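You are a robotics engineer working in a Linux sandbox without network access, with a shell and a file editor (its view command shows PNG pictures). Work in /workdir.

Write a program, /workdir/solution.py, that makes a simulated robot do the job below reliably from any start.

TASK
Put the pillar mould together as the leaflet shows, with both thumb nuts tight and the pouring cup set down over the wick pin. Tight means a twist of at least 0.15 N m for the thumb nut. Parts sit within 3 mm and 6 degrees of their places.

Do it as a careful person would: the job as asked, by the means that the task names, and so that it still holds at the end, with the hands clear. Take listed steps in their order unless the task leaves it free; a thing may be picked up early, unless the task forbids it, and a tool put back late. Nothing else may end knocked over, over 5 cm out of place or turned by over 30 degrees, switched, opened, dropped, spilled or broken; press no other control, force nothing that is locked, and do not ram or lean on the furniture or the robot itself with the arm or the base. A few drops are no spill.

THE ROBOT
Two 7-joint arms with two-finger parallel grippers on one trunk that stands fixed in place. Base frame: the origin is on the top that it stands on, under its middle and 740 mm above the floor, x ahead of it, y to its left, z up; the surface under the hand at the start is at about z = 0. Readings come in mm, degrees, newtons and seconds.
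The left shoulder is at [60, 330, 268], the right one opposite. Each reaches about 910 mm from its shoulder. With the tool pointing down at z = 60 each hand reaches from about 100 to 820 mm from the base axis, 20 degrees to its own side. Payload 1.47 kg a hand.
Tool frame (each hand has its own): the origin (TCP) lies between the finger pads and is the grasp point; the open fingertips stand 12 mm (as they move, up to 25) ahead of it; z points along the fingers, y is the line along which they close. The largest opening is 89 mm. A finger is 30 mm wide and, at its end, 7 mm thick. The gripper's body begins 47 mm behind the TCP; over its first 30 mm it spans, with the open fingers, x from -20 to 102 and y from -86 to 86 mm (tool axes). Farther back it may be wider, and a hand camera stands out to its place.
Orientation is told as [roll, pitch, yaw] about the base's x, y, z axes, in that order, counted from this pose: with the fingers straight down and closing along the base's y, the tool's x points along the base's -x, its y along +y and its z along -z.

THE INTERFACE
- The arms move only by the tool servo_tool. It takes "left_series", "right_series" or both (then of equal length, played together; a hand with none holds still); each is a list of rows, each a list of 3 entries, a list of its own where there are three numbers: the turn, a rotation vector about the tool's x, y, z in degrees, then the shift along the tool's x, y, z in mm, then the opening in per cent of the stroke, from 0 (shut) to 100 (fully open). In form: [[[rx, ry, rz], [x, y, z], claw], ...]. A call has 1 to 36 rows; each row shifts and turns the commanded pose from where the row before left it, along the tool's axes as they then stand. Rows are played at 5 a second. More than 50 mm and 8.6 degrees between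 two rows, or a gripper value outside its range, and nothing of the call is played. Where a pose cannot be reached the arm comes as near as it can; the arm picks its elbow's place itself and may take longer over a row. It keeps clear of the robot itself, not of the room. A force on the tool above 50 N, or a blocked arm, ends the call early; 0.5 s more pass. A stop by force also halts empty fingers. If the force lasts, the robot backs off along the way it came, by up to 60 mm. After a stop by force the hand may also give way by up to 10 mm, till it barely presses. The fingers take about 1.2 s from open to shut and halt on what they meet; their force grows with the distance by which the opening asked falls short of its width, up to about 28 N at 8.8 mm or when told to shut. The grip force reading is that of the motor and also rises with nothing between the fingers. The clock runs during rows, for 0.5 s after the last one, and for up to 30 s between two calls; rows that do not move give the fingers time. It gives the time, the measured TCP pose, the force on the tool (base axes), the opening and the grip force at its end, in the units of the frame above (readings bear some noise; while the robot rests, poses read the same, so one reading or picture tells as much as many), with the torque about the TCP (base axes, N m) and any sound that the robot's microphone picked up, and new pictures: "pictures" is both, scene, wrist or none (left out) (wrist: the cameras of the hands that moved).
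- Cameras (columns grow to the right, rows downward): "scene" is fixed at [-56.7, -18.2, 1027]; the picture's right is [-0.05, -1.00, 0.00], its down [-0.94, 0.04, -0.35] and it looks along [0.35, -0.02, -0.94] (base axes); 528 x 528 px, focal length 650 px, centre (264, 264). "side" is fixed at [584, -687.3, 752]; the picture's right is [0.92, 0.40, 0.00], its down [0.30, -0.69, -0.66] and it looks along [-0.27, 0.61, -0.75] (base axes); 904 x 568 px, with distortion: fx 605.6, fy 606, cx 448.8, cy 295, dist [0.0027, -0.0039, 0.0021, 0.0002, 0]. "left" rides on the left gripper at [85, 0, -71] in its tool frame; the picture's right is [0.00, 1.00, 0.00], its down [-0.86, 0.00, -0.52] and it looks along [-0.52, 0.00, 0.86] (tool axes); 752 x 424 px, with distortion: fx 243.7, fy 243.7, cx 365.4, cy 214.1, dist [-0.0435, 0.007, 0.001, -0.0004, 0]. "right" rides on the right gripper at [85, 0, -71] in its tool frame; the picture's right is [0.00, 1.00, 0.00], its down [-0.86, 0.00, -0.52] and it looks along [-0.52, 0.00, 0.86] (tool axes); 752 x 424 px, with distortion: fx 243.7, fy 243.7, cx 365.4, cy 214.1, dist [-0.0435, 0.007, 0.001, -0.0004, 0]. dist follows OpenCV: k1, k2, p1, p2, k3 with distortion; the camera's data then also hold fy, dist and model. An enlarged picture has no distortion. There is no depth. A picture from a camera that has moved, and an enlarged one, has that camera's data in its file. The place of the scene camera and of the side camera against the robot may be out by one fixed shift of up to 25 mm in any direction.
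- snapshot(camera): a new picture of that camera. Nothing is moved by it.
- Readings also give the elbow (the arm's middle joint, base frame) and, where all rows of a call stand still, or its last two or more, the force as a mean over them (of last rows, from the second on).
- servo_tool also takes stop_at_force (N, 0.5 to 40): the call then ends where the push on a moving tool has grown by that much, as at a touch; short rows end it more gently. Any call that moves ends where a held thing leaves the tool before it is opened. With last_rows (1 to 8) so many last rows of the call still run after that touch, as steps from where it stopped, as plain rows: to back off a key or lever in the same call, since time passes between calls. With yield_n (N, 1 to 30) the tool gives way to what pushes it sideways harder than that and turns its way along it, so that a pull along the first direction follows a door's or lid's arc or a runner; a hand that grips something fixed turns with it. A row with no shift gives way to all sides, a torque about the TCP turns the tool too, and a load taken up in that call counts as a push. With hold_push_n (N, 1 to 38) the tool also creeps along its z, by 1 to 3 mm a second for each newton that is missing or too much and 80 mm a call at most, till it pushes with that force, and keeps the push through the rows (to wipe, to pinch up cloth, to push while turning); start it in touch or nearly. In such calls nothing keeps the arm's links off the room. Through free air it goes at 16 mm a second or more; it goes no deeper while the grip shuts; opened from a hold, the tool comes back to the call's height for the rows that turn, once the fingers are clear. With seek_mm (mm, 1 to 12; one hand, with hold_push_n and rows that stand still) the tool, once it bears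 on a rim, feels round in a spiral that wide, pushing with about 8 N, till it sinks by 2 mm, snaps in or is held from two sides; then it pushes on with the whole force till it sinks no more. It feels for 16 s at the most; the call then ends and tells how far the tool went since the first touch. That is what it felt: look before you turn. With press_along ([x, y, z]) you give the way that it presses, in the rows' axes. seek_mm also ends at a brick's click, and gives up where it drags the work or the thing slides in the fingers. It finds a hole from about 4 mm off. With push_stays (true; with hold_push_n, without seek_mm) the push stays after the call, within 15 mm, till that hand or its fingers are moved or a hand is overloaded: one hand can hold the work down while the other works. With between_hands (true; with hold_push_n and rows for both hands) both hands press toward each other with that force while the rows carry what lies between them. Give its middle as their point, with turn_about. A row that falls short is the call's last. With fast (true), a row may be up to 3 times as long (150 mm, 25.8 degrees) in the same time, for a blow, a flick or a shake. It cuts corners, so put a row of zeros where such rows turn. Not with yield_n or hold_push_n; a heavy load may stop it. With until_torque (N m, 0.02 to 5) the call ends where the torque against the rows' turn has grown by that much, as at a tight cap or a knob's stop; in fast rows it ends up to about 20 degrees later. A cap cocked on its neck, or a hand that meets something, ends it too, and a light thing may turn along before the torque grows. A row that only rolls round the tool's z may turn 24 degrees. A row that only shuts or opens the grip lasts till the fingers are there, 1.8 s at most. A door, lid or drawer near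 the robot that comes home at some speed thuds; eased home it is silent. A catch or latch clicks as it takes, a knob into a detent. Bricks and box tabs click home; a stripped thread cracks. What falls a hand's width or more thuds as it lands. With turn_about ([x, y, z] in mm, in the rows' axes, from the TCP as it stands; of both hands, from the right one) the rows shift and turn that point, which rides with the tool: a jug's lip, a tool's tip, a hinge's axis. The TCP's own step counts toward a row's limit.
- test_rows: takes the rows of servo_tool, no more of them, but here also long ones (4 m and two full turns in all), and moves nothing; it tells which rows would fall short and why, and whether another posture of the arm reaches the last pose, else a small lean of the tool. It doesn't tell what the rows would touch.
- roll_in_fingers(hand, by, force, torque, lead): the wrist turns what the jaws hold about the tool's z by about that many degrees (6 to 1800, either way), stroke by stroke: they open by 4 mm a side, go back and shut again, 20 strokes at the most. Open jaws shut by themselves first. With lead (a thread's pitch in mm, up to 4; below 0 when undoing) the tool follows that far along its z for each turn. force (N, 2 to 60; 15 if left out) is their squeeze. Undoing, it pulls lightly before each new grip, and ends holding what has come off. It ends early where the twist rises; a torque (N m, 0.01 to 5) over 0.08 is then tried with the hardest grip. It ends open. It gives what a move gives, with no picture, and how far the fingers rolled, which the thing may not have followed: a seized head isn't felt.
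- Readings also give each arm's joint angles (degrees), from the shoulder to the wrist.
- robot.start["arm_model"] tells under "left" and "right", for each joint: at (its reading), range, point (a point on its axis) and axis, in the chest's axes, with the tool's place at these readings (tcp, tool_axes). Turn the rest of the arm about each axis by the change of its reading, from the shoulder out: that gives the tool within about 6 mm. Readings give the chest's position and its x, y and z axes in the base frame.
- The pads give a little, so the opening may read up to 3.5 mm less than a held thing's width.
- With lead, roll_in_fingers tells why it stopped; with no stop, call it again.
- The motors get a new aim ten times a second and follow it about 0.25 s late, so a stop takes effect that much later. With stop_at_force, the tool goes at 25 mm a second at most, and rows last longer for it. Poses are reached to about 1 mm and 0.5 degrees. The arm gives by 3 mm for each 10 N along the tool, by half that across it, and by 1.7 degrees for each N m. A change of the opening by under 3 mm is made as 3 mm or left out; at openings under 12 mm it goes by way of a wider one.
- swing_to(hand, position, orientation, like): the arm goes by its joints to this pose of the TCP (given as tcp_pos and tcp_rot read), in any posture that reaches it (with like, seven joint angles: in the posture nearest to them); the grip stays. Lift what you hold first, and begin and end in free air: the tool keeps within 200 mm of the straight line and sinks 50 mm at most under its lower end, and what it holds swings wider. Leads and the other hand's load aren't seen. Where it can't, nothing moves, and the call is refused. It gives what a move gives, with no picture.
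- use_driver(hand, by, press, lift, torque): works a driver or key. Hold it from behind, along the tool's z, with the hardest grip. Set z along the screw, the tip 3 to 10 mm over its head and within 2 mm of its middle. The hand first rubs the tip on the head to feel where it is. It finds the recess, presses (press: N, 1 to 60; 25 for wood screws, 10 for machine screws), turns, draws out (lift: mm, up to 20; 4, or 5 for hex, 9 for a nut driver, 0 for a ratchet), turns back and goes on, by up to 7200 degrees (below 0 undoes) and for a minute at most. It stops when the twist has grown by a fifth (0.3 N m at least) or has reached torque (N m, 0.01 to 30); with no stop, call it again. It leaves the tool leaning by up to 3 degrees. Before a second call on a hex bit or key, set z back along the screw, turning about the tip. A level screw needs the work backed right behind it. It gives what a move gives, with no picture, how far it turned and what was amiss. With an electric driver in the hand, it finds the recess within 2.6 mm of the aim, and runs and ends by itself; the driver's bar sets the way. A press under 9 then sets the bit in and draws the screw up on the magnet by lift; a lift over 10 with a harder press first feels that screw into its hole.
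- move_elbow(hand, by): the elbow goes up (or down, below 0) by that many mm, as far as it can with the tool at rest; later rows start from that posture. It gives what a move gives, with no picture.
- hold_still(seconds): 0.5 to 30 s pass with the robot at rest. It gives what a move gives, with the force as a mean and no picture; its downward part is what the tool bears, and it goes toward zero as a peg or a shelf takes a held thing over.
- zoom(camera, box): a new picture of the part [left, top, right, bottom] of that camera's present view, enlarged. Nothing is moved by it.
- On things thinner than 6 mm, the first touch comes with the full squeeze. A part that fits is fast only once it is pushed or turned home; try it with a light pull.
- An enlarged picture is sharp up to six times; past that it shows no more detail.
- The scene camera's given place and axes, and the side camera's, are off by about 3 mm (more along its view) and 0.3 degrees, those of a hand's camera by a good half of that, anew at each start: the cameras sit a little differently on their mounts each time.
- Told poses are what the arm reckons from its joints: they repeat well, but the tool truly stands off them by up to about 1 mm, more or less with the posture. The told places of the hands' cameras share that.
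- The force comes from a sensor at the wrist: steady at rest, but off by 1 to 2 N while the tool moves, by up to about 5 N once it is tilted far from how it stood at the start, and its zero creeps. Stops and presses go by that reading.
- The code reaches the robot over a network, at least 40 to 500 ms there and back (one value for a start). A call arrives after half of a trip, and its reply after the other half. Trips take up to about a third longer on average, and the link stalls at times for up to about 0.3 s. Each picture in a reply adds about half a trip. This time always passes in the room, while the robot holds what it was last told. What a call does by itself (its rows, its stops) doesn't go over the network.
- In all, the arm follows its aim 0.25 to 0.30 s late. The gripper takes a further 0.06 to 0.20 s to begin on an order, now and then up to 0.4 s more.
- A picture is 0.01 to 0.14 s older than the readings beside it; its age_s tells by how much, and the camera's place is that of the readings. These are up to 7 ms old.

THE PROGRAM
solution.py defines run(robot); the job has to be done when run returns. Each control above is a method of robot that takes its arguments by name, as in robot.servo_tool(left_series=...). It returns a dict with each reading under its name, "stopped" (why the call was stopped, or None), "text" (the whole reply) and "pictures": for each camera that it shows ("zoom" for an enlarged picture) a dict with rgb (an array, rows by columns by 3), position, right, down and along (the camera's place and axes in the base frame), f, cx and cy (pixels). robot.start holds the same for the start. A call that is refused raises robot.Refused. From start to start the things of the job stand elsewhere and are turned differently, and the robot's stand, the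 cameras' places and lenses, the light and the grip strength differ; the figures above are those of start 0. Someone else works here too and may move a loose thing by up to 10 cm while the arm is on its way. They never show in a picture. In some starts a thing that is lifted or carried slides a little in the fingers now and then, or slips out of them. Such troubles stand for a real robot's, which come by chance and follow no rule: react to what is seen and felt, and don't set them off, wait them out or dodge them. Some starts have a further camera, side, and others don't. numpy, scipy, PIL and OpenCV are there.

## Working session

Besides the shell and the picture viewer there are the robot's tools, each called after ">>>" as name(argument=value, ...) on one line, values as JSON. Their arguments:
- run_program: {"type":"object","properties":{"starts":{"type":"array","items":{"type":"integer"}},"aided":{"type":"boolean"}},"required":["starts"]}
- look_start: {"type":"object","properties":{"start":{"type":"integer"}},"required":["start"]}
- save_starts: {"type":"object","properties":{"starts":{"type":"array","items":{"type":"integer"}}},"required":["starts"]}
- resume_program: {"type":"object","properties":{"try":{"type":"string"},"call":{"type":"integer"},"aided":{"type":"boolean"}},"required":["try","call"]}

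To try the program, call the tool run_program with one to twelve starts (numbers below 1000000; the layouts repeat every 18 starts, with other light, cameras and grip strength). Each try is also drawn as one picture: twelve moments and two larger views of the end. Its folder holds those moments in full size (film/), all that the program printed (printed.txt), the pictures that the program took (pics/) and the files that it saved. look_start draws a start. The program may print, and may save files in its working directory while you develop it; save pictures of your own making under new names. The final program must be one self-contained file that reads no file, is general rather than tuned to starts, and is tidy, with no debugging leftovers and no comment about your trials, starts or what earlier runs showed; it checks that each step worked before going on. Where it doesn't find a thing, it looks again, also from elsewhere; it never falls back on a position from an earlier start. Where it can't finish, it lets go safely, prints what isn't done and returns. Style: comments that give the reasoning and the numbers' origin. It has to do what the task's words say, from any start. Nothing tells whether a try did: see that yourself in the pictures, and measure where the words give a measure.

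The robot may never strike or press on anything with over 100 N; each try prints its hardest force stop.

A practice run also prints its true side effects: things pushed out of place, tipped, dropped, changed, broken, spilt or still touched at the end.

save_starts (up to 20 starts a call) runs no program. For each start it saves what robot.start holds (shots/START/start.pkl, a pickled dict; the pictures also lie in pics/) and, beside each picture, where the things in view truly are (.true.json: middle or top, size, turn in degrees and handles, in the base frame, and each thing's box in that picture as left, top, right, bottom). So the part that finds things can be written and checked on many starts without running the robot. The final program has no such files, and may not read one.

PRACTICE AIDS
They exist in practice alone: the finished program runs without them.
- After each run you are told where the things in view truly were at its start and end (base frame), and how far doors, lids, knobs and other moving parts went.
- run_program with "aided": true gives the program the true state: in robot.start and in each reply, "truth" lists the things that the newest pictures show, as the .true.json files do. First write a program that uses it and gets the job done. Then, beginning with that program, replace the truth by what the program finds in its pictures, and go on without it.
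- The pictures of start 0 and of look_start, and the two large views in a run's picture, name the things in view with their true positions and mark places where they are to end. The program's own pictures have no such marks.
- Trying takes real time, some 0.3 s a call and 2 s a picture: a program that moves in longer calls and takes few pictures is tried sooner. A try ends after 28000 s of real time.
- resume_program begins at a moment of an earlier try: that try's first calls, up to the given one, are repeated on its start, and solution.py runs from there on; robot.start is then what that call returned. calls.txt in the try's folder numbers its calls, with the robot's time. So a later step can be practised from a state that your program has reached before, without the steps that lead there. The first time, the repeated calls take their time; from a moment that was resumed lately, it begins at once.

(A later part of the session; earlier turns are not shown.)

>>> run_program(starts=[41,42,43,44,45,46], aided=true)

```text
start 41: the program ran to its end; ended at 1184 s after 517 calls; force stops 0; side effects: none; picture: runs/036_start41/film.png
truly, at the start (base frame, mm): wick pin middle [413.0, 230.0, 75.0], turned -90.0 degrees; mould half middle [250.0, 39.0, 49.0], turned 99.0 degrees; mould half middle [240.0, 387.0, 49.0], turned -125.0 degrees; clamp collar middle [298.0, -140.0, 21.0], turned -90.0 degrees; top plate middle [403.0, -140.0, 21.0], turned -90.0 degrees; pouring cup middle [514.0, 359.0, 25.0], turned 116.0 degrees; thumb nut middle [442.0, 161.0, 16.0], turned -58.0 degrees; thumb nut middle [433.0, -249.0, 16.0], turned -17.0 degrees; pillar mould leaflet middle [650.0, 77.0, 133.0], turned -90.0 degrees; mould base middle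 [363.0, 80.0, 70.0], turned -90.0 degrees; grey work board middle [373.0, 80.0, 17.0], turned -90.0 degrees
truly, at the end (base frame, mm): wick pin middle [363.0, 80.0, 75.0], turned -120.0 degrees; mould half middle [374.0, 80.0, 67.0], turned -90.0 degrees; mould half middle [352.0, 80.0, 67.0], turned 90.0 degrees; clamp collar middle [363.0, 80.0, 71.0], turned -90.0 degrees; top plate middle [363.0, 80.0, 111.0], turned 90.0 degrees; pouring cup middle [363.0, 80.0, 124.0], turned 86.0 degrees; thumb nut middle [363.0, 136.0, 122.0], turned -13.0 degrees; thumb nut middle [363.0, 24.0, 122.0], turned -6.0 degrees
DROP mould half at [322.  65. 261.]
Setback while trying to fit the first mould half: the first mould half is not on its seat.
The mould is put together, both nuts are tight and the cup is on.
cpu 40 pictures 129 calls 517

start 42: the program ran to its end; ended at 1054 s after 475 calls; force stops 0; side effects: none; picture: runs/036_start42/film.png
truly, at the start (base frame, mm): wick pin middle [413.0, 30.0, 75.0], turned -90.0 degrees; mould half middle [261.0, -64.0, 49.0], turned 117.0 degrees; mould half middle [251.0, 164.0, 49.0], turned 131.0 degrees; clamp collar middle [298.0, -340.0, 21.0], turned -90.0 degrees; top plate middle [403.0, -340.0, 21.0], turned -90.0 degrees; pouring cup middle [506.0, 161.0, 25.0], turned -80.0 degrees; thumb nut middle [488.0, -47.0, 16.0], turned 89.0 degrees; thumb nut middle [483.0, -410.0, 16.0], turned -117.0 degrees; mould base middle [363.0, -120.0, 70.0], turned -90.0 degrees; grey work board middle [373.0, -120.0, 17.0], turned -90.0 degrees; pillar mould leaflet middle [650.0, -112.0, 133.0], turned -91.0 degrees
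truly, at the end (base frame, mm): wick pin middle [363.0, -120.0, 75.0], turned -127.0 degrees; mould half middle [374.0, -120.0, 67.0], turned -90.0 degrees; mould half middle [352.0, -120.0, 67.0], turned 90.0 degrees; clamp collar middle [363.0, -120.0, 71.0], turned 90.0 degrees; top plate middle [363.0, -120.0, 111.0], turned -90.0 degrees; pouring cup middle [363.0, -120.0, 124.0], turned -110.0 degrees; thumb nut middle [363.0, -64.0, 122.0], turned 100.0 degrees; thumb nut middle [363.0, -176.0, 122.0], turned -108.0 degrees
DROP mould half at [ 368. -139.  261.]
Setback while trying to fit the first mould half: the first mould half is not on its seat.
The mould is put together, both nuts are tight and the cup is on.
cpu 34 pictures 126 calls 475

start 43: the program ran to its end; ended at 1146 s after 607 calls; force stops 0; side effects: none; picture: runs/036_start43/film.png
truly, at the start (base frame, mm): wick pin middle [413.0, 80.0, 75.0], turned -90.0 degrees; mould half middle [221.0, -116.0, 49.0], turned -45.0 degrees; mould half middle [230.0, 19.0, 49.0], turned -17.0 degrees; clamp collar middle [298.0, -290.0, 21.0], turned -90.0 degrees; top plate middle [403.0, -290.0, 21.0], turned -90.0 degrees; pouring cup middle [368.0, 150.0, 25.0], turned -46.0 degrees; thumb nut middle [506.0, -34.0, 16.0], turned 52.0 degrees; thumb nut middle [410.0, -403.0, 16.0], turned 47.0 degrees; mould base middle [363.0, -70.0, 70.0], turned -90.0 degrees; pillar mould leaflet middle [640.0, -70.0, 133.0], turned -90.0 degrees; grey work board middle [373.0, -70.0, 17.0], turned -90.0 degrees
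truly, at the end (base frame, mm): wick pin middle [363.0, -70.0, 75.0], turned -120.0 degrees; mould half middle [351.0, -70.0, 67.0], turned 90.0 degrees; mould half middle [374.0, -70.0, 67.0], turned -90.0 degrees; clamp collar middle [363.0, -70.0, 71.0], turned -90.0 degrees; top plate middle [363.0, -69.0, 111.0], turned -90.0 degrees; pouring cup middle [363.0, -70.0, 124.0], turned 164.0 degrees; thumb nut middle [363.0, -126.0, 122.0], turned 151.0 degrees; thumb nut middle [363.0, -14.0, 122.0], turned 163.0 degrees
DROP thumb nut at [ 404. -359.  208.]
Setback while trying to fit the first thumb nut: the thumb nut has slipped out of the fingers.
Setback while trying to fit the second thumb nut: the right arm finds no way to a pose.
The mould is put together, both nuts are tight and the cup is on.
cpu 56 pictures 145 calls 603

start 44: the program ran to its end; ended at 1445 s after 681 calls; force stops 0; side effects: none; picture: runs/036_start44/film.png
truly, at the start (base frame, mm): wick pin middle [363.0, 180.0, 75.0], turned -90.0 degrees; mould half middle [201.0, -57.0, 49.0], turned -4.0 degrees; mould half middle [195.0, 63.0, 49.0], turned 33.0 degrees; clamp collar middle [248.0, -190.0, 21.0], turned -90.0 degrees; top plate middle [353.0, -190.0, 21.0], turned -90.0 degrees; pouring cup middle [288.0, 286.0, 25.0], turned 157.0 degrees; thumb nut middle [434.0, 56.0, 16.0], turned -137.0 degrees; thumb nut middle [449.0, -307.0, 16.0], turned -21.0 degrees; mould base middle [313.0, 30.0, 70.0], turned -90.0 degrees; pillar mould leaflet middle [590.0, 30.0, 133.0], turned -90.0 degrees; grey work board middle [323.0, 30.0, 17.0], turned -90.0 degrees
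truly, at the end (base frame, mm): wick pin middle [313.0, 30.0, 75.0], turned 170.0 degrees; mould half middle [324.0, 30.0, 67.0], turned -90.0 degrees; mould half middle [302.0, 30.0, 67.0], turned 90.0 degrees; clamp collar middle [313.0, 30.0, 71.0], turned -90.0 degrees; top plate middle [313.0, 30.0, 111.0], turned 90.0 degrees; pouring cup middle [313.0, 30.0, 124.0], turned -107.0 degrees; thumb nut middle [313.0, -26.0, 122.0], turned 172.0 degrees; thumb nut middle [312.0, 86.0, 122.0], turned 53.0 degrees
DROP wick pin at [361. 172. 295.]
Setback while trying to fit the wick pin: the wick pin has slipped out of the fingers.
DROP mould half at [211.  62. 261.]
Setback while trying to fit the second mould half: the mould half has slipped out of the fingers.
Setback while trying to fit the clamp collar: the clamp collar has slipped out of the fingers.
DROP pouring cup at [300. 164. 219.]
Setback while trying to fit the pouring cup: the pouring cup has slipped out of the fingers.
The mould is put together, both nuts are tight and the cup is on.
cpu 85 pictures 192 calls 681

start 45: the program ran to its end; ended at 1205 s after 581 calls; force stops 0; side effects: pillar top was dropped, not set down; picture: runs/036_start45/film.png
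truly, at the start (base frame, mm): wick pin middle [413.0, 180.0, 75.0], turned -90.0 degrees; mould half middle [257.0, 357.0, 49.0], turned 119.0 degrees; mould half middle [261.0, 266.0, 49.0], turned 99.0 degrees; clamp collar middle [298.0, -190.0, 21.0], turned -90.0 degrees; top plate middle [403.0, -190.0, 21.0], turned -90.0 degrees; pouring cup middle [460.0, 294.0, 25.0], turned -77.0 degrees; thumb nut middle [465.0, -61.0, 16.0], turned -84.0 degrees; thumb nut middle [465.0, -259.0, 16.0], turned 106.0 degrees; pillar mould leaflet middle [646.0, 40.0, 133.0], turned -90.0 degrees; mould base middle [363.0, 30.0, 70.0], turned -90.0 degrees; grey work board middle [373.0, 30.0, 17.0], turned -90.0 degrees
truly, at the end (base frame, mm): wick pin middle [363.0, 30.0, 75.0], turned -90.0 degrees; mould half middle [374.0, 30.0, 67.0], turned -90.0 degrees; mould half middle [351.0, 30.0, 67.0], turned 90.0 degrees; clamp collar middle [362.0, 30.0, 71.0], turned -90.0 degrees; top plate middle [363.0, 30.0, 111.0], turned 90.0 degrees; pouring cup middle [363.0, 30.0, 124.0], turned -46.0 degrees; thumb nut middle [362.0, -26.0, 122.0], turned -102.0 degrees; thumb nut middle [363.0, 86.0, 122.0], turned 120.0 degrees
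Setback while trying to fit the second mould half: the mould half has slipped out of the fingers.
Setback while trying to fit the top plate: the top plate has slipped out of the fingers.
DROP top plate at [ 408. -182.  205.]
Setback while trying to fit the top plate: the top plate has slipped out of the fingers.
Setback while trying to fit the top plate: the top plate has slipped out of the fingers.
The mould is put together, both nuts are tight and the cup is on.
cpu 45 pictures 162 calls 581

start 46: the program ran to its end; ended at 1811 s after 870 calls; force stops 0; side effects: none; picture: runs/036_start46/film.png
truly, at the start (base frame, mm): wick pin middle [413.0, 180.0, 75.0], turned -90.0 degrees; mould half middle [234.0, 50.0, 20.0], turned 162.0 degrees; mould half middle [232.0, 174.0, 49.0], turned 127.0 degrees; clamp collar middle [298.0, -190.0, 21.0], turned -90.0 degrees; top plate middle [403.0, -190.0, 21.0], turned -90.0 degrees; pouring cup middle [382.0, 303.0, 25.0], turned -100.0 degrees; thumb nut middle [467.0, 35.0, 16.0], turned -167.0 degrees; thumb nut middle [351.0, -295.0, 16.0], turned -62.0 degrees; mould base middle [363.0, 30.0, 70.0], turned -90.0 degrees; grey work board middle [373.0, 30.0, 17.0], turned -90.0 degrees; pillar mould leaflet middle [650.0, 51.0, 133.0], turned -90.0 degrees
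truly, at the end (base frame, mm): wick pin middle [363.0, 30.0, 75.0], turned -91.0 degrees; mould half middle [374.0, 30.0, 67.0], turned -90.0 degrees; mould half middle [352.0, 30.0, 67.0], turned 89.0 degrees; clamp collar middle [363.0, 31.0, 71.0], turned -90.0 degrees; top plate middle [363.0, 30.0, 111.0], turned 89.0 degrees; pouring cup middle [363.0, 31.0, 124.0], turned -135.0 degrees; thumb nut middle [363.0, -26.0, 122.0], turned -156.0 degrees; thumb nut middle [363.0, 86.0, 122.0], turned 166.0 degrees
DROP mould half at [257. 141. 261.]
Setback while trying to fit the first mould half: the mould half has slipped out of the fingers.
DROP clamp collar at [ 328. -107.  204.]
Setback while trying to fit the clamp collar: the clamp collar has slipped out of the fingers.
DROP thumb nut at [365.  86. 208.]
Setback while trying to fit the second thumb nut: the second thumb nut is not on its seat.
Setback while trying to fit the second thumb nut: the left arm finds no way to a pose.
DROP pouring cup at [373. 167. 219.]
Setback while trying to fit the pouring cup: the pouring cup has slipped out of the fingers.
The mould is put together, both nuts are tight and the cup is on.
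cpu 106 pictures 221 calls 866
```

```bash
cd /workdir && n=$(grep -n "Setback" runs/036_start45/log.txt | tail -1 | cut -d: -f1); sed -n "$((n-14)),$((n+40))p" runs/036_start45/log.txt | grep -v "recognise\|swing<swing_along.*w8" | cut -c1-190; grep -l "dropped" runs/*/printed.txt 2>/dev/null | head
```

```text
   fit81 review<confirm top plate (404.57,-188.12,21.41) yaw 87.54 tilt 0.19 share 0.98 moved (-0.0,-0.2,-0.1) (-0.1,-0.2,-0.1)
#320 test_rows every row is in reach
#321 t518 set_opening<pick R (404.4,-187.9,192.9) (0.0,0.0,87.5) F(-0.2,-0.2,0.2) Tz0.0 w55.5
#322 t524 feel<pick R (404.3,-188.3,62.2) (0.0,0.0,87.5) F(-0.1,0.0,0.2) Tz0.01 w55.5 stop=4
   fit82 review<confirm top plate (404.61,-188.18,21.19) yaw 87.57 tilt 0.19 share 0.88 moved (0.0,-0.1,-0.2) (0.1,-0.2,0.0)
#325 t527 move<pick R (404.3,-188.3,62.4) (0.0,0.0,87.5) F(-0.2,-0.2,0.3) Tz0.0 w55.5
#326 t528 feel<pick R (404.4,-188.4,61.3) (0.0,0.0,87.5) F(-0.1,-0.2,0.3) Tz0.0 w55.5 stop=4
#327 t530 feel<pick R (404.7,-188.3,41.5) (0.0,0.0,87.5) F(0.2,-0.6,0.0) Tz0.0 w55.5 stop=4
#328 t531 set_opening<pick R (404.4,-188.2,42.2) (0.0,0.0,87.5) F(-0.1,-0.4,0.9) Tz-0.01 w46.0
#329 t534 feel<pick R (404.6,-188.3,71.7) (0.1,0.0,87.5) F(-0.4,0.1,0.1) Tz0.0 w46.0 stop=15
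#330 t535 move<rise R (403.9,-188.4,193.3) (0.1,0.0,87.5) F(0.1,-0.2,-0.3) Tz-0.01 w46.0
#331 t537 swing<swing_along R (406.0,-121.5,197.7) (0.1,0.1,145.5) F(-0.1,-0.3,0.6) Tz0.0 w13.6 q[32, -10, -1, 133, 0, 57, 66] STOP  the held thing left the tool; the commanded pose is now t
#332 t539 set_opening<read R (406.0,-122.7,197.0) (0.1,0.1,145.3) F(-0.2,0.0,0.4) Tz0.0 w55.5
Setback while trying to fit the top plate: the top plate has slipped out of the fingers.
#334 t544 swing<swing_along R (399.9,-220.4,330.3) (0.0,0.1,-179.9) F(-0.3,-0.1,0.5) Tz0.0 w55.5 q[18, -24, 0, 123, 0, 80, 18]
#335 t545 set_opening<look_out R (399.9,-220.5,330.0) (0.0,0.1,-180.0) F(-0.3,0.0,0.4) Tz0.0 w88.4
   fit83 find_base<recover mould base (362.77,30.65,69.49) yaw -90.05 tilt 0.03 share 0.95 moved (-0.1,0.4,-0.0) (0.0,0.0,0.0)
   fit87 find_plate<survey top plate (407.02,-112.46,17.58) yaw 145.60 tilt 10.19 share 0.89 moved (1.0,-0.5,0.6) (-8.2,6.0,-0.4)
   NOTED glimpse<find_plate top plate (407.02,-112.46,17.58) yaw 145.60 tilt 10.19 truth [([407.0, -112.0, 17.0], -34.0, 11)]
   fit88 sight_base<inspect mould base (362.73,30.14,69.50) yaw -90.07 tilt 0.00 share 0.88 moved (-0.0,-0.5,0.0) (0.0,-0.0,-0.0)
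   fit89 inspect<recover clamp collar (362.58,29.72,70.91) yaw 89.91 tilt 0.31 share 0.75 moved (-0.1,-0.4,-0.1) (-0.2,0.3,-0.0)
   fit90 review<confirm top plate (407.72,-112.07,20.39) yaw 145.94 tilt 0.41 share 0.69 moved (0.7,0.4,2.8) (-0.2,0.3,0.3)
   fit91 review<confirm top plate (407.20,-112.59,17.47) yaw 145.52 tilt 11.65 share 0.94 moved (0.2,-0.1,-0.1) (-1.3,0.7,-0.1)
#358 test_rows every row is in reach
#359 t574 set_opening<pick R (410.1,-109.5,193.5) (11.7,-0.3,145.6) F(0.3,0.0,0.6) Tz-0.01 w56.4
#360 t580 feel<pick R (411.6,-105.4,62.4) (11.7,-0.3,145.6) F(0.1,-0.1,0.7) Tz0.0 w56.4 stop=4
   fit92 review<confirm top plate (407.91,-112.72,19.72) yaw 145.55 tilt 0.60 share 0.63 moved (0.7,-0.1,2.3) (-0.2,0.5,0.0)
   fit93 review<confirm top plate (407.24,-112.60,17.42) yaw 145.51 tilt 11.27 share 0.91 moved (0.0,-0.0,-0.1) (0.3,-0.2,-0.0)
#363 t583 move<pick R (413.0,-106.1,62.5) (11.1,-0.3,145.5) F(0.2,-0.1,0.6) Tz0.0 w56.4
#364 t584 feel<pick R (412.3,-106.0,58.5) (11.2,-0.4,145.6) F(0.2,-0.1,0.6) Tz0.0 w56.4 stop=4
#365 t586 feel<pick R (410.0,-109.7,39.1) (11.2,-0.4,145.5) F(0.1,0.0,0.6) Tz0.01 w56.4 stop=4
#366 t588 set_opening<pick R (410.1,-108.9,39.3) (11.1,-0.3,145.6) F(-0.1,-0.5,0.8) Tz-0.01 w46.0
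#367 t590 feel<pick R (410.1,-108.9,69.5) (11.1,-0.3,145.5) F(0.2,-0.2,-0.2) Tz-0.01 w46.0 stop=15
#368 t592 move<rise R (409.8,-109.2,198.8) (11.3,-0.2,145.6) F(0.2,0.1,0.4) Tz0.01 w46.0
#369 t595 swing<swing_along R (363.3,30.4,194.1) (0.2,-0.1,-90.2) F(-0.3,0.0,-0.1) Tz0.01 w46.0 q[40, 2, 10, 120, -1, 58, -39]
#370 test_rows every row is in reach
   fit94 sight_load<sight top plate (363.75,30.18,171.98) yaw -90.38 tilt 0.19 share 0.92 moved (0.2,0.1,-0.1) (0.2,0.1,0.1)
   fit95 sight_base<sight mould base (363.29,30.09,69.50) yaw -90.05 tilt 0.00 share 0.89 moved (0.6,-0.0,-0.0) (-0.0,0.0,0.0)
#374 t598 move<lower R (363.6,30.1,194.3) (0.2,-0.1,-90.3) F(-0.3,-0.1,-0.2) Tz0.01 w46.0
#375 t600 feel<lower R (362.9,29.5,165.5) (0.2,-0.1,-90.3) F(-0.2,0.0,-0.1) Tz0.01 w46.0 stop=4
   fit96 sight_load<sight top plate (363.14,29.58,143.33) yaw -90.36 tilt 0.21 share 0.94 moved (-0.0,0.0,0.0) (0.1,0.0,-0.0)
   fit97 sight_base<sight mould base (363.01,29.91,69.50) yaw -89.96 tilt 0.00 share 0.83 moved (-0.3,-0.2,-0.0) (-0.0,-0.0,0.1)
```

```bash
cd /workdir && ./L 36_45 | wc -l && ./L 36_45 | sed -n 1,400p | grep -n -i -E "plate|drop|slip|setback|lost|recover" | head -60
```

```text
473
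22:   fit15 find_plate<survey top plate (402.91,-189.92,21.44) yaw 89.99 tilt 0.26 share 0.90 moved (0.9,0.0,4.4) (-0.1,0.2,-0.0)
23:   NOTED glimpse<find_plate top plate (402.91,-189.92,21.44) yaw 89.99 tilt 0.26 truth [([403.0, -190.0, 21.0], -90.0, 0)]
98:Setback while trying to fit the second mould half: the mould half has slipped out of the fingers.
101:   fit36 find_base<recover mould base (363.03,30.47,69.34) yaw -90.06 tilt 0.04 share 0.96 moved (-0.3,0.5,-0.2) (-0.0,-0.0,-0.0)
110:   fit41 review<recognise top plate (403.23,-190.06,21.63) yaw 89.98 tilt 0.03 share 0.87 moved (0.3,-0.1,0.2) (-0.0,-0.0,-0.0)
111:   NOTED recognise<survey top plate (403.23,-190.06,21.63) yaw 89.98 tilt 0.03 truth [([403.0, -190.0, 21.0], -90.0, 0)]
115:   fit44 inspect<recover mould half (351.68,29.96,66.97) yaw 90.13 tilt 0.12 share 0.95 moved (0.4,-0.2,-0.0) (0.1,0.1,0.1)
172:   fit62 review<confirm top plate (402.85,-189.96,21.35) yaw 89.96 tilt 0.20 share 0.98 moved (-0.4,0.1,-0.3) (-0.1,-0.2,-0.0)
176:   fit63 review<confirm top plate (403.08,-190.00,20.85) yaw 90.11 tilt 0.66 share 0.90 moved (0.2,-0.0,-0.5) (0.4,-0.5,0.1)
184:Setback while trying to fit the top plate: the top plate has slipped out of the fingers.
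187:   fit64 find_base<recover mould base (362.75,30.69,69.37) yaw -90.07 tilt 0.02 share 0.96 moved (-0.1,0.3,-0.1) (0.0,-0.0,-0.2)
194:   fit68 find_plate<survey top plate (410.19,-192.15,21.22) yaw 91.36 tilt 0.06 share 0.90 moved (0.2,-0.2,4.2) (-0.1,-0.0,-0.6)
195:   NOTED glimpse<find_plate top plate (410.19,-192.15,21.22) yaw 91.36 tilt 0.06 truth [([410.0, -192.0, 21.0], -89.0, 0)]
197:   fit70 inspect<recover clamp collar (362.69,29.71,70.85) yaw 89.93 tilt 0.38 share 0.76 moved (-0.1,-0.4,-0.2) (-0.2,0.3,-0.0)
198:   fit71 review<confirm top plate (410.48,-192.69,21.33) yaw 91.38 tilt 0.14 share 0.98 moved (0.3,-0.5,0.1) (0.0,0.1,0.0)
202:   fit72 review<confirm top plate (410.44,-192.73,21.14) yaw 91.37 tilt 0.14 share 0.88 moved (-0.0,-0.0,-0.2) (0.1,0.1,-0.0)
210:DROP top plate at [ 408. -182.  205.]
213:Setback while trying to fit the top plate: the top plate has slipped out of the fingers.
215:   fit73 find_base<recover mould base (362.96,30.60,69.59) yaw -90.07 tilt 0.02 share 0.96 moved (0.2,0.4,0.1) (0.0,-0.0,-0.0)
223:   fit78 find_plate<survey top plate (404.59,-187.89,21.52) yaw 87.60 tilt 0.20 share 0.88 moved (0.6,0.1,4.5) (-0.1,0.2,-0.4)
224:   NOTED glimpse<find_plate top plate (404.59,-187.89,21.52) yaw 87.60 tilt 0.20 truth [([405.0, -188.0, 21.0], -92.0, 0)]
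226:   fit80 inspect<recover clamp collar (362.71,29.78,70.86) yaw 89.89 tilt 0.45 share 0.75 moved (-0.2,-0.4,-0.1) (-0.2,0.4,-0.0)
227:   fit81 review<confirm top plate (404.57,-188.12,21.41) yaw 87.54 tilt 0.19 share 0.98 moved (-0.0,-0.2,-0.1) (-0.1,-0.2,-0.1)
231:   fit82 review<confirm top plate (404.61,-188.18,21.19) yaw 87.57 tilt 0.19 share 0.88 moved (0.0,-0.1,-0.2) (0.1,-0.2,0.0)
239:Setback while trying to fit the top plate: the top plate has slipped out of the fingers.
241:   fit83 find_base<recover mould base (362.77,30.65,69.49) yaw -90.05 tilt 0.03 share 0.95 moved (-0.1,0.4,-0.0) (0.0,0.0,0.0)
248:   fit87 find_plate<survey top plate (407.02,-112.46,17.58) yaw 145.60 tilt 10.19 share 0.89 moved (1.0,-0.5,0.6) (-8.2,6.0,-0.4)
249:   NOTED glimpse<find_plate top plate (407.02,-112.46,17.58) yaw 145.60 tilt 10.19 truth [([407.0, -112.0, 17.0], -34.0, 11)]
251:   fit89 inspect<recover clamp collar (362.58,29.72,70.91) yaw 89.91 tilt 0.31 share 0.75 moved (-0.1,-0.4,-0.1) (-0.2,0.3,-0.0)
252:   fit90 review<confirm top plate (407.72,-112.07,20.39) yaw 145.94 tilt 0.41 share 0.69 moved (0.7,0.4,2.8) (-0.2,0.3,0.3)
253:   fit91 review<confirm top plate (407.20,-112.59,17.47) yaw 145.52 tilt 11.65 share 0.94 moved (0.2,-0.1,-0.1) (-1.3,0.7,-0.1)
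257:   fit92 review<confirm top plate (407.91,-112.72,19.72) yaw 145.55 tilt 0.60 share 0.63 moved (0.7,-0.1,2.3) (-0.2,0.5,0.0)
258:   fit93 review<confirm top plate (407.24,-112.60,17.42) yaw 145.51 tilt 11.27 share 0.91 moved (0.0,-0.0,-0.1) (0.3,-0.2,-0.0)
266:   fit94 sight_load<sight top plate (363.75,30.18,171.98) yaw -90.38 tilt 0.19 share 0.92 moved (0.2,0.1,-0.1) (0.2,0.1,0.1)
270:   fit96 sight_load<sight top plate (363.14,29.58,143.33) yaw -90.36 tilt 0.21 share 0.94 moved (-0.0,0.0,0.0) (0.1,0.0,-0.0)
281:   fit99 inspect<fit_part top plate (363.73,30.73,111.34) yaw -89.94 tilt 0.18 share 0.86 moved (0.5,0.4,0.3) (-0.1,0.2,0.1)
```

```bash
cd /workdir && wc -l src/*.py && cat src/80_job.py
```

```text
   124 src/10_head.py
   247 src/20_shapes.py
   583 src/30_vision.py
   262 src/40_motion.py
   477 src/50_bench.py
   133 src/60_rig.py
   378 src/70_scout.py
   366 src/80_job.py
  2570 total
# ----------------------------------------------------------------------------------------
# The job
# ----------------------------------------------------------------------------------------

TIGHT = 0.21  # N m: the task's 0.15 with room for the sensor's error; much more makes the pads slip
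MOST_SETBACKS = 16  # at any one task
MOST_HUNTS = 3  # searches of the whole bench that find nothing
RUN_UP = 20.0  # the fingers go this far along their own length to a part, and from it
# Where a part does not go in, it is tried at these offsets: along the line of sight, in
# which the pictures are least sure, and across it. Each chamfer takes up about 1.5 mm.
POKES = [(0, 0), (1.5, 0), (-1.5, 0), (0, 1.5), (0, -1.5), (3.2, 0), (-3.2, 0), (0, 3), (0, -3)]


class Job:
    def __init__(self, robot):
        self.robot, self.rig = robot, Rig(robot)
        self.scout, self.bench, self.hands = Scout(self.rig), self.rig.bench, self.rig.hands
        self.calibrated = self.checked = False
        self.unsure = False  # whether things may have moved since they were last looked over
        self.tight = set()  # of steps

    def tasks(self):
        """What is left to do, in the leaflet's order: (words, action, its arguments)."""
        tasks = [] if self.calibrated else [("find the parts", self.get_bearings)]
        for step in STEPS:
            if step not in self.bench.fitted:
                tasks.append((f"fit the {step.name}", self.fit_part, step))
            if step.shape is NUT and step not in self.tight:
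                tasks.append((f"tighten the {step.name}", self.tighten, step))
        return tasks + ([] if self.checked else [("check the wick pin", self.check_pin)])

    def run(self):
        try:
            self.work()
            print("The mould is put together, both nuts are tight and the cup is on.")
        except GiveUp as reason:
            print(f"Giving up: {reason}. Not done: {', '.join(task[0] for task in self.tasks())}.")
        self.withdraw()

    def work(self):
        setbacks, mending = collections.Counter(), False
        while self.tasks():
            words, action, *arguments = self.tasks()[0]
            try:
                if mending:
                    self.recover()
                    mending = False
                else:
                    action(*arguments)
            except (Setback, self.robot.Refused) as setback:
                print(f"Setback while trying to {words}: {setback}.")
                mending = True
                self.unsure |= (not isinstance(setback, OutOfReach)
                                or any(hand.load for hand in self.hands))
                setbacks[words] += 1
                if setbacks[words] > MOST_SETBACKS:
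                    raise GiveUp("too many setbacks") from None

    # -- tasks ----------------------------------------------------------------------------

    def get_bearings(self):
        self.scout.find_base()
        for hand in self.hands[::-1]:
            self.scout.calibrate(hand)
        self.bench.site, self.calibrated = self.bench.base.pose, True
        self.scout.survey()

    def fit_part(self, step):
        lean = np.zeros(3)  # of the wick pin's top, over which the cup has to go
        if step.shape is CUP:
            lean[:2] = self.scout.sight_pin()[0].axis[:2] * PIN_LENGTH
        hand, seat = self.fetch(step)
        try:
            self.insert(hand, step, seat, lean)
        except Setback:
            # A part that slips out right over its place may well land on it.
            hand.rest(1.5)
            if hand.load or math.dist(place(hand.pose)[:2], place(self.bench.base.pose)[:2]) > 70:
                raise
        self.release(hand)
        if not self.scout.inspect(step, seat):
            raise Setback(f"the {step.name} is not on its seat")

    def tighten(self, step):
        """Run the nut down its stud till it takes the torque, and check that it is down."""
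        bench, seat = self.bench, shift(0, 0, -THREAD_LENGTH) @ step.seats[0]
        down, planner = Part(NUT, bench.base.pose @ seat), Planner(bench, without=step)
        hand, grasp = min(itertools.product(self.hands, grasps_from_above(NUT)), key=lambda way:
                          planner.cost(way[0], down, way[1])
                          + math.dist(place(way[0].pose), down.middle) / 100)
        self.rig.park(hand.other)
        self.rig.swing_over(hand, down.pose @ grasp.pose)
        hand.set_opening(grasp.width + 12)
        height = bench.fitted[step][2, 3] - seat[2, 3]
        # The hand drifts a little with each stroke and takes the loose mould along. So it makes
        # two turns at a time and is then set again, a little toward the mould's own place:
        # the more so, the better the nut is on its thread.
        for _ in range(10):
            self.scout.sight_base(hand)
            lowest = place(bench.base.pose @ seat @ grasp.pose)
            back = place(bench.site @ seat @ grasp.pose) - lowest
            lowest += unit(back) * max(0, min(np.linalg.norm(back) - 0.4, 2.5 - height / 2))
            # The fingers follow the thread down, but have to stay clear of the plate.
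            tool = pointing_down(lowest + max(height, 2) * Z, heading(-hand.aim[:3, 0]))
            hand.move(at_height(tool, hand.aim[2, 3]))
            if not hand.feel(tool, 6):
                raise Setback(f"the fingers touched something beside the {step.name}")
            tight = hand.roll(720, TIGHT)
            height = hand.pose[2, 3] - lowest[2]
            if tight:
                break
        self.rig.rise(hand)
        if not (self.scout.inspect(step, seat) and tight
                and bench.fitted[step][2, 3] < seat[2, 3] + 2):
            raise Setback(f"the {step.name} has not come down tight on the plate")
        if step.name.startswith("second"):  # it has drawn the plate down: try the first again
            self.tight.clear()
        self.tight.add(step)

    def check_pin(self):
        """The cup slides on the wick pin, and must not have drawn it up."""
        if not self.scout.pin_is_down():
            self.bench.fitted.pop(STEPS[0])
            raise GiveUp("the wick pin has been drawn out of its hole")
        self.checked = True

    # -- fetching -------------------------------------------------------------------------

    def free_seats(self, step):
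        taken = [apply(pose, step.shape.middle) for done, pose in self.bench.fitted.items()
                 if done.shape is step.shape]
        return [seat for seat in step.seats
                if all(math.dist(apply(seat, step.shape.middle), spot) > 10 for spot in taken)]

    def plan(self, step, parts):
        """The best (cost, hand, grasp, seat, part) for the step; no hand if there is none."""
        def fitting(part, seats):
            return *Planner(self.bench, part).fitting(self.hands, part, seats), part

        seats = self.free_seats(step)
        if step.shape is HALF and len(parts) == len(seats) == 2:
            # The wrists turn less than a full turn, so it matters which half goes on which side.
            pairs = [[fitting(part, [seat]) for part, seat in zip(parts, order)]
                     for order in (seats, seats[::-1])]
            plans = min(pairs, key=lambda pair: sum(min(plan[0], 50) for plan in pair))
        else:
            plans = [fitting(part, seats) for part in parts]
        return min(plans, key=lambda plan: plan[0])

    def fetch(self, step):
        """Take a part for the step, standing it up first if need be. Returns hand and seat."""
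        for _ in range(6):
            parts = [part for part in self.bench.loose if part.shape is step.shape]
            if not parts:
                trouble = Setback if self.scout.vain_hunts < MOST_HUNTS else GiveUp
                raise trouble(f"the {step.name} is not to be found")
            # One that has fallen on the mould would be in the other's way.
            parts = [part for part in parts if self.bench.on_mould(part)] or parts
            _, hand, grasp, seat, part = self.plan(step, parts)
            if hand is None and step.shape is PIN and part.tilt > 70:  # its ends are alike
                part.turn_over()
                _, hand, grasp, seat, part = self.plan(step, parts)
            if hand is None:
                self.stage(parts)
            elif self.pick(hand, part, grasp):
                return hand, seat
        raise Setback(f"the {step.name} does not come to lie so that it can be fitted")

    def stage(self, parts):
        for part in sorted(parts, key=lambda part: part.tilt):
            plan = Planner(self.bench, part).staging(self.hands, part)
            if plan:
                hand, grasp, goal = plan
                if self.pick(hand, part, grasp):
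                    self.set_down(hand, goal.pose, settled(goal))
                return
        for part in parts:
            if not part.views:
                return self.scout.doubt(part, part)
            plan = Planner(self.bench, part).shoving(self.hands, part)
            if plan:
                return self.shove(part, *plan)
        for hand in self.hands:  # what failed before deserves another chance now
            hand.shunned.clear()
        raise Setback(f"no hand gets at the {parts[0].shape.name}")

    def shove(self, part, hand, push, way):
        """Slide a part that no grasp gets at into the open, and see how it has come to lie."""
        tool = part.pose @ push.pose
        self.rig.park(hand.other)
        self.rig.swing_over(hand, tool)
        hand.set_opening(0)
        hand.shunned.append(tool)  # should it fail, another push is tried
        if hand.feel(tool, 3):
            hand.feel(shift(way) @ tool, 5)  # more would drag the mould along
            part.pose = shift(place(hand.pose) - place(tool) - 5 * unit(way)) @ part.pose
            hand.feel(shift(-4 * unit(way)) @ hand.aim, 5)
        self.rig.rise(hand)
        hand.set_opening(STROKE)
        self.scout.doubt(part, part)

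    def pick(self, hand, part, grasp):
        """Look at the part closely and take it; False if it lies so that the grasp won't do."""
        def tool(back=0.0):
            pose = part.pose @ grasp.pose
            if angle_between(pose[:3, 2], -Z) < 2.5:  # no more than the error of the pictures
                pose = about(place(pose), least_turn(pose[:3, 2], -Z)) @ pose
            return pose @ shift(0, 0, -back)

        def poised():
            """Above the part's top, from where the fingers come down and then go straight in."""
            gap = lowest_point(tool(RUN_UP)) - part.skin[:, 2].max()
            return shift(0, 0, max(0, 12 - gap)) @ tool(RUN_UP)

        def will_do():
            return (alike(tool(), planned, 15, 12)
                    and Planner(self.bench, part).room(tool(), grasp.width) > 0.5)

        name, planned = part.shape.name, tool()
        views = [self.rig.look_across(hand, part, tool())]
        if not (self.scout.confirm(part, views, 8) and will_do()):
            return False
        self.rig.park(hand.other)
        self.rig.swing_over(hand, tool())
        hand.set_opening(grasp.width + PLAY)
        if not hand.feel(poised(), 4, step=10):
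            hand.shunned.append(tool())
            raise Setback(f"something is in the way above the {name}")
        views.append(hand.look_at(part.corners, 10))
        if not (self.scout.confirm(part, views, 4) and will_do()):
            return False
        hand.move(poised())
        if hand.feel(tool(RUN_UP), 4):
            hand.feel(tool(), 4)
        if math.dist(place(hand.pose), place(tool())) > 3:
            hand.shunned.append(tool())
            raise Setback(f"the fingers touched something beside the {name}")
        if part.shape is PIN and part.tilt > 25 and not grasp.tip[:2].any():
            # The fingertips have to bear on what the pin lies on, or they ride over it.
            hand.feel(shift(0, 0, -5) @ hand.aim, 3)
            hand.play([shift(0, 0, -1.2) @ hand.aim])
        hand.set_opening(0)
        # A rubber half gives by 4 mm.
        if not max(grasp.width - 5.5, 1.5) < hand.width < grasp.width + 1.3:
            hand.set_opening(grasp.width + PLAY)
            raise Setback(f"the fingers did not close on the {name}")
        hand.load = Load(part, grasp, hand.pose, hand.width)
        self.bench.loose.remove(part)
        if not hand.feel(shift(0, 0, 30) @ hand.aim, 15):
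            raise Setback(f"the {name} does not come free")
        return True

    # -- placing --------------------------------------------------------------------------

    def insert(self, hand, step, seat, lean):
        bench = self.bench

        def tool(height, aside=0.0):
            return bench.base.pose @ seat @ shift(0, aside, height) @ inverse(hand.load.pose)

        def sight():
            self.scout.sight_load(hand)
            if hand.faces(place(bench.base.pose) + BASE_TOP * Z):  # a leaning hand may not
                self.scout.sight_base(hand)

        def lower(goal):
            """Straight over the goal first, then down to it."""
            hand.move(at_height(goal, max(goal[2, 3], hand.aim[2, 3])))
            if not hand.feel(goal, 4):
                raise Setback(f"the {step.name} touched something above its place")

        # A half comes down a little outward, clear of its mate.
        aside, hover = 3.0 * (step.shape is HALF), step.entry + 9
        self.rig.swing_over(hand, tool(0, aside))
        sight()
        if step.shape is PIN:
            # How far the pin stands out of the fingers is felt on the floor beside its hole.
            lower(tool(hover + 20, 9))
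            if hand.feel(tool(step.entry - 25, 9), 2):
                raise Setback("the wick pin does not reach the floor of the pocket")
            felt = at_height(hand.load.at(hand.pose).pose, BOARD_TOP + POCKET_FLOOR)
            hand.load.pose = inverse(hand.pose) @ felt
            hand.move(tool(hover, 9))
        lower(tool(hover, aside))
        ahead = unit((place(hand.pose @ hand.load.pose) - apply(hand.pose, CAMERA)) * (1, 1, 0))
        # A nut that hangs on its stud by friction drops to the thread once it is let go.
        gates = [(step.entry, 0, step.entry - 2.5 if step.shape is NUT else 1.5, np.eye(4))]
        if step.shape is CUP:
            # Over the pin's top first. From then on it stays on the pin, or it would draw it out.
            gates = [(step.entry, step.entry - 10, 1.5, shift(lean)), (7, 0, 1.5, np.eye(4))]
        for entry, end, tolerance, lead in gates:
            for along, across in POKES:
                sight()
                offset = lead @ shift(along * ahead + across * np.cross(Z, ahead))
                bias = hand.home_in(offset @ tool(entry + 1.5), place(hand.load.pose), step.push)
                if bias is not None:
                    hand.feel(bias @ offset @ tool(end - 3), step.push, step=2.5)
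                if hand.pose[2, 3] < tool(end + tolerance)[2, 3]:
                    break
                hand.move(at_height(hand.aim, tool(entry + 7.5)[2, 3]))
            else:
                if entry == step.entry:
                    raise Setback(f"the {step.name} does not go home")

    def set_down(self, hand, pose, result):
        """Lower the load toward that pose till it touches, and let go."""
        tool = pose @ inverse(hand.load.pose)
        self.rig.swing_over(hand, tool)
        hand.feel(shift(0, 0, -6) @ tool, 3)
        self.bench.loose.append(result)
        self.release(hand)

    def release(self, hand):
        if hand.load:
            width, hand.load = hand.load.grasp.width, None
            hand.set_opening(width + PLAY)
            hand.feel(hand.aim @ shift(0, 0, -RUN_UP - 10), 8, step=10)
        self.rig.rise(hand)

    # -- setbacks -------------------------------------------------------------------------

    def empty_hands(self):
        """Put back what a hand still holds, and bring both up to the travelling height."""
        for hand in self.hands:
            if hand.load:
                origin = Part(hand.load.shape, hand.load.origin)
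                self.set_down(hand, origin.pose, origin)
            self.rig.rise(hand)

    def recover(self):
        """Look everything over: a part may have landed on its seat, or knocked another one off."""
        self.empty_hands()
        if self.calibrated and self.unsure:
            scout, fitted = self.scout, self.bench.fitted
            scout.find_base()
            scout.survey()
            done = [step for step in STEPS if step in fitted]
            # While the next part is astray, it may lie on the fitted ones and hide them.
            if all(map(self.account_for, [step for step in STEPS if step not in fitted][:1])):
                for step in done:
                    if step.shape is done[-1].shape and not step.shape.is_round:
                        scout.inspect(step, fitted[step])
        self.unsure = False

    def account_for(self, step):
        """If the step's part is missing, look for it on its seat and then all over."""
        scout = self.scout
        for seat in self.free_seats(step)[:1 + (step.shape is HALF)]:
            if scout.missing(step.shape):
                scout.inspect(step, seat)
        if scout.missing(step.shape) and scout.vain_hunts < MOST_HUNTS:
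            scout.hunt(step.shape)
        return not scout.missing(step.shape)

    def withdraw(self):
        """Leave with the hands empty and clear, whatever has happened."""
        for action in (self.empty_hands, self.empty_hands,
                       *(functools.partial(self.rig.park, hand) for hand in self.hands)):
            try:
                action()
            except (Setback, self.robot.Refused) as setback:
                print(f"Setback while withdrawing: {setback}.")


def run(robot):
    Job(robot).run()
```

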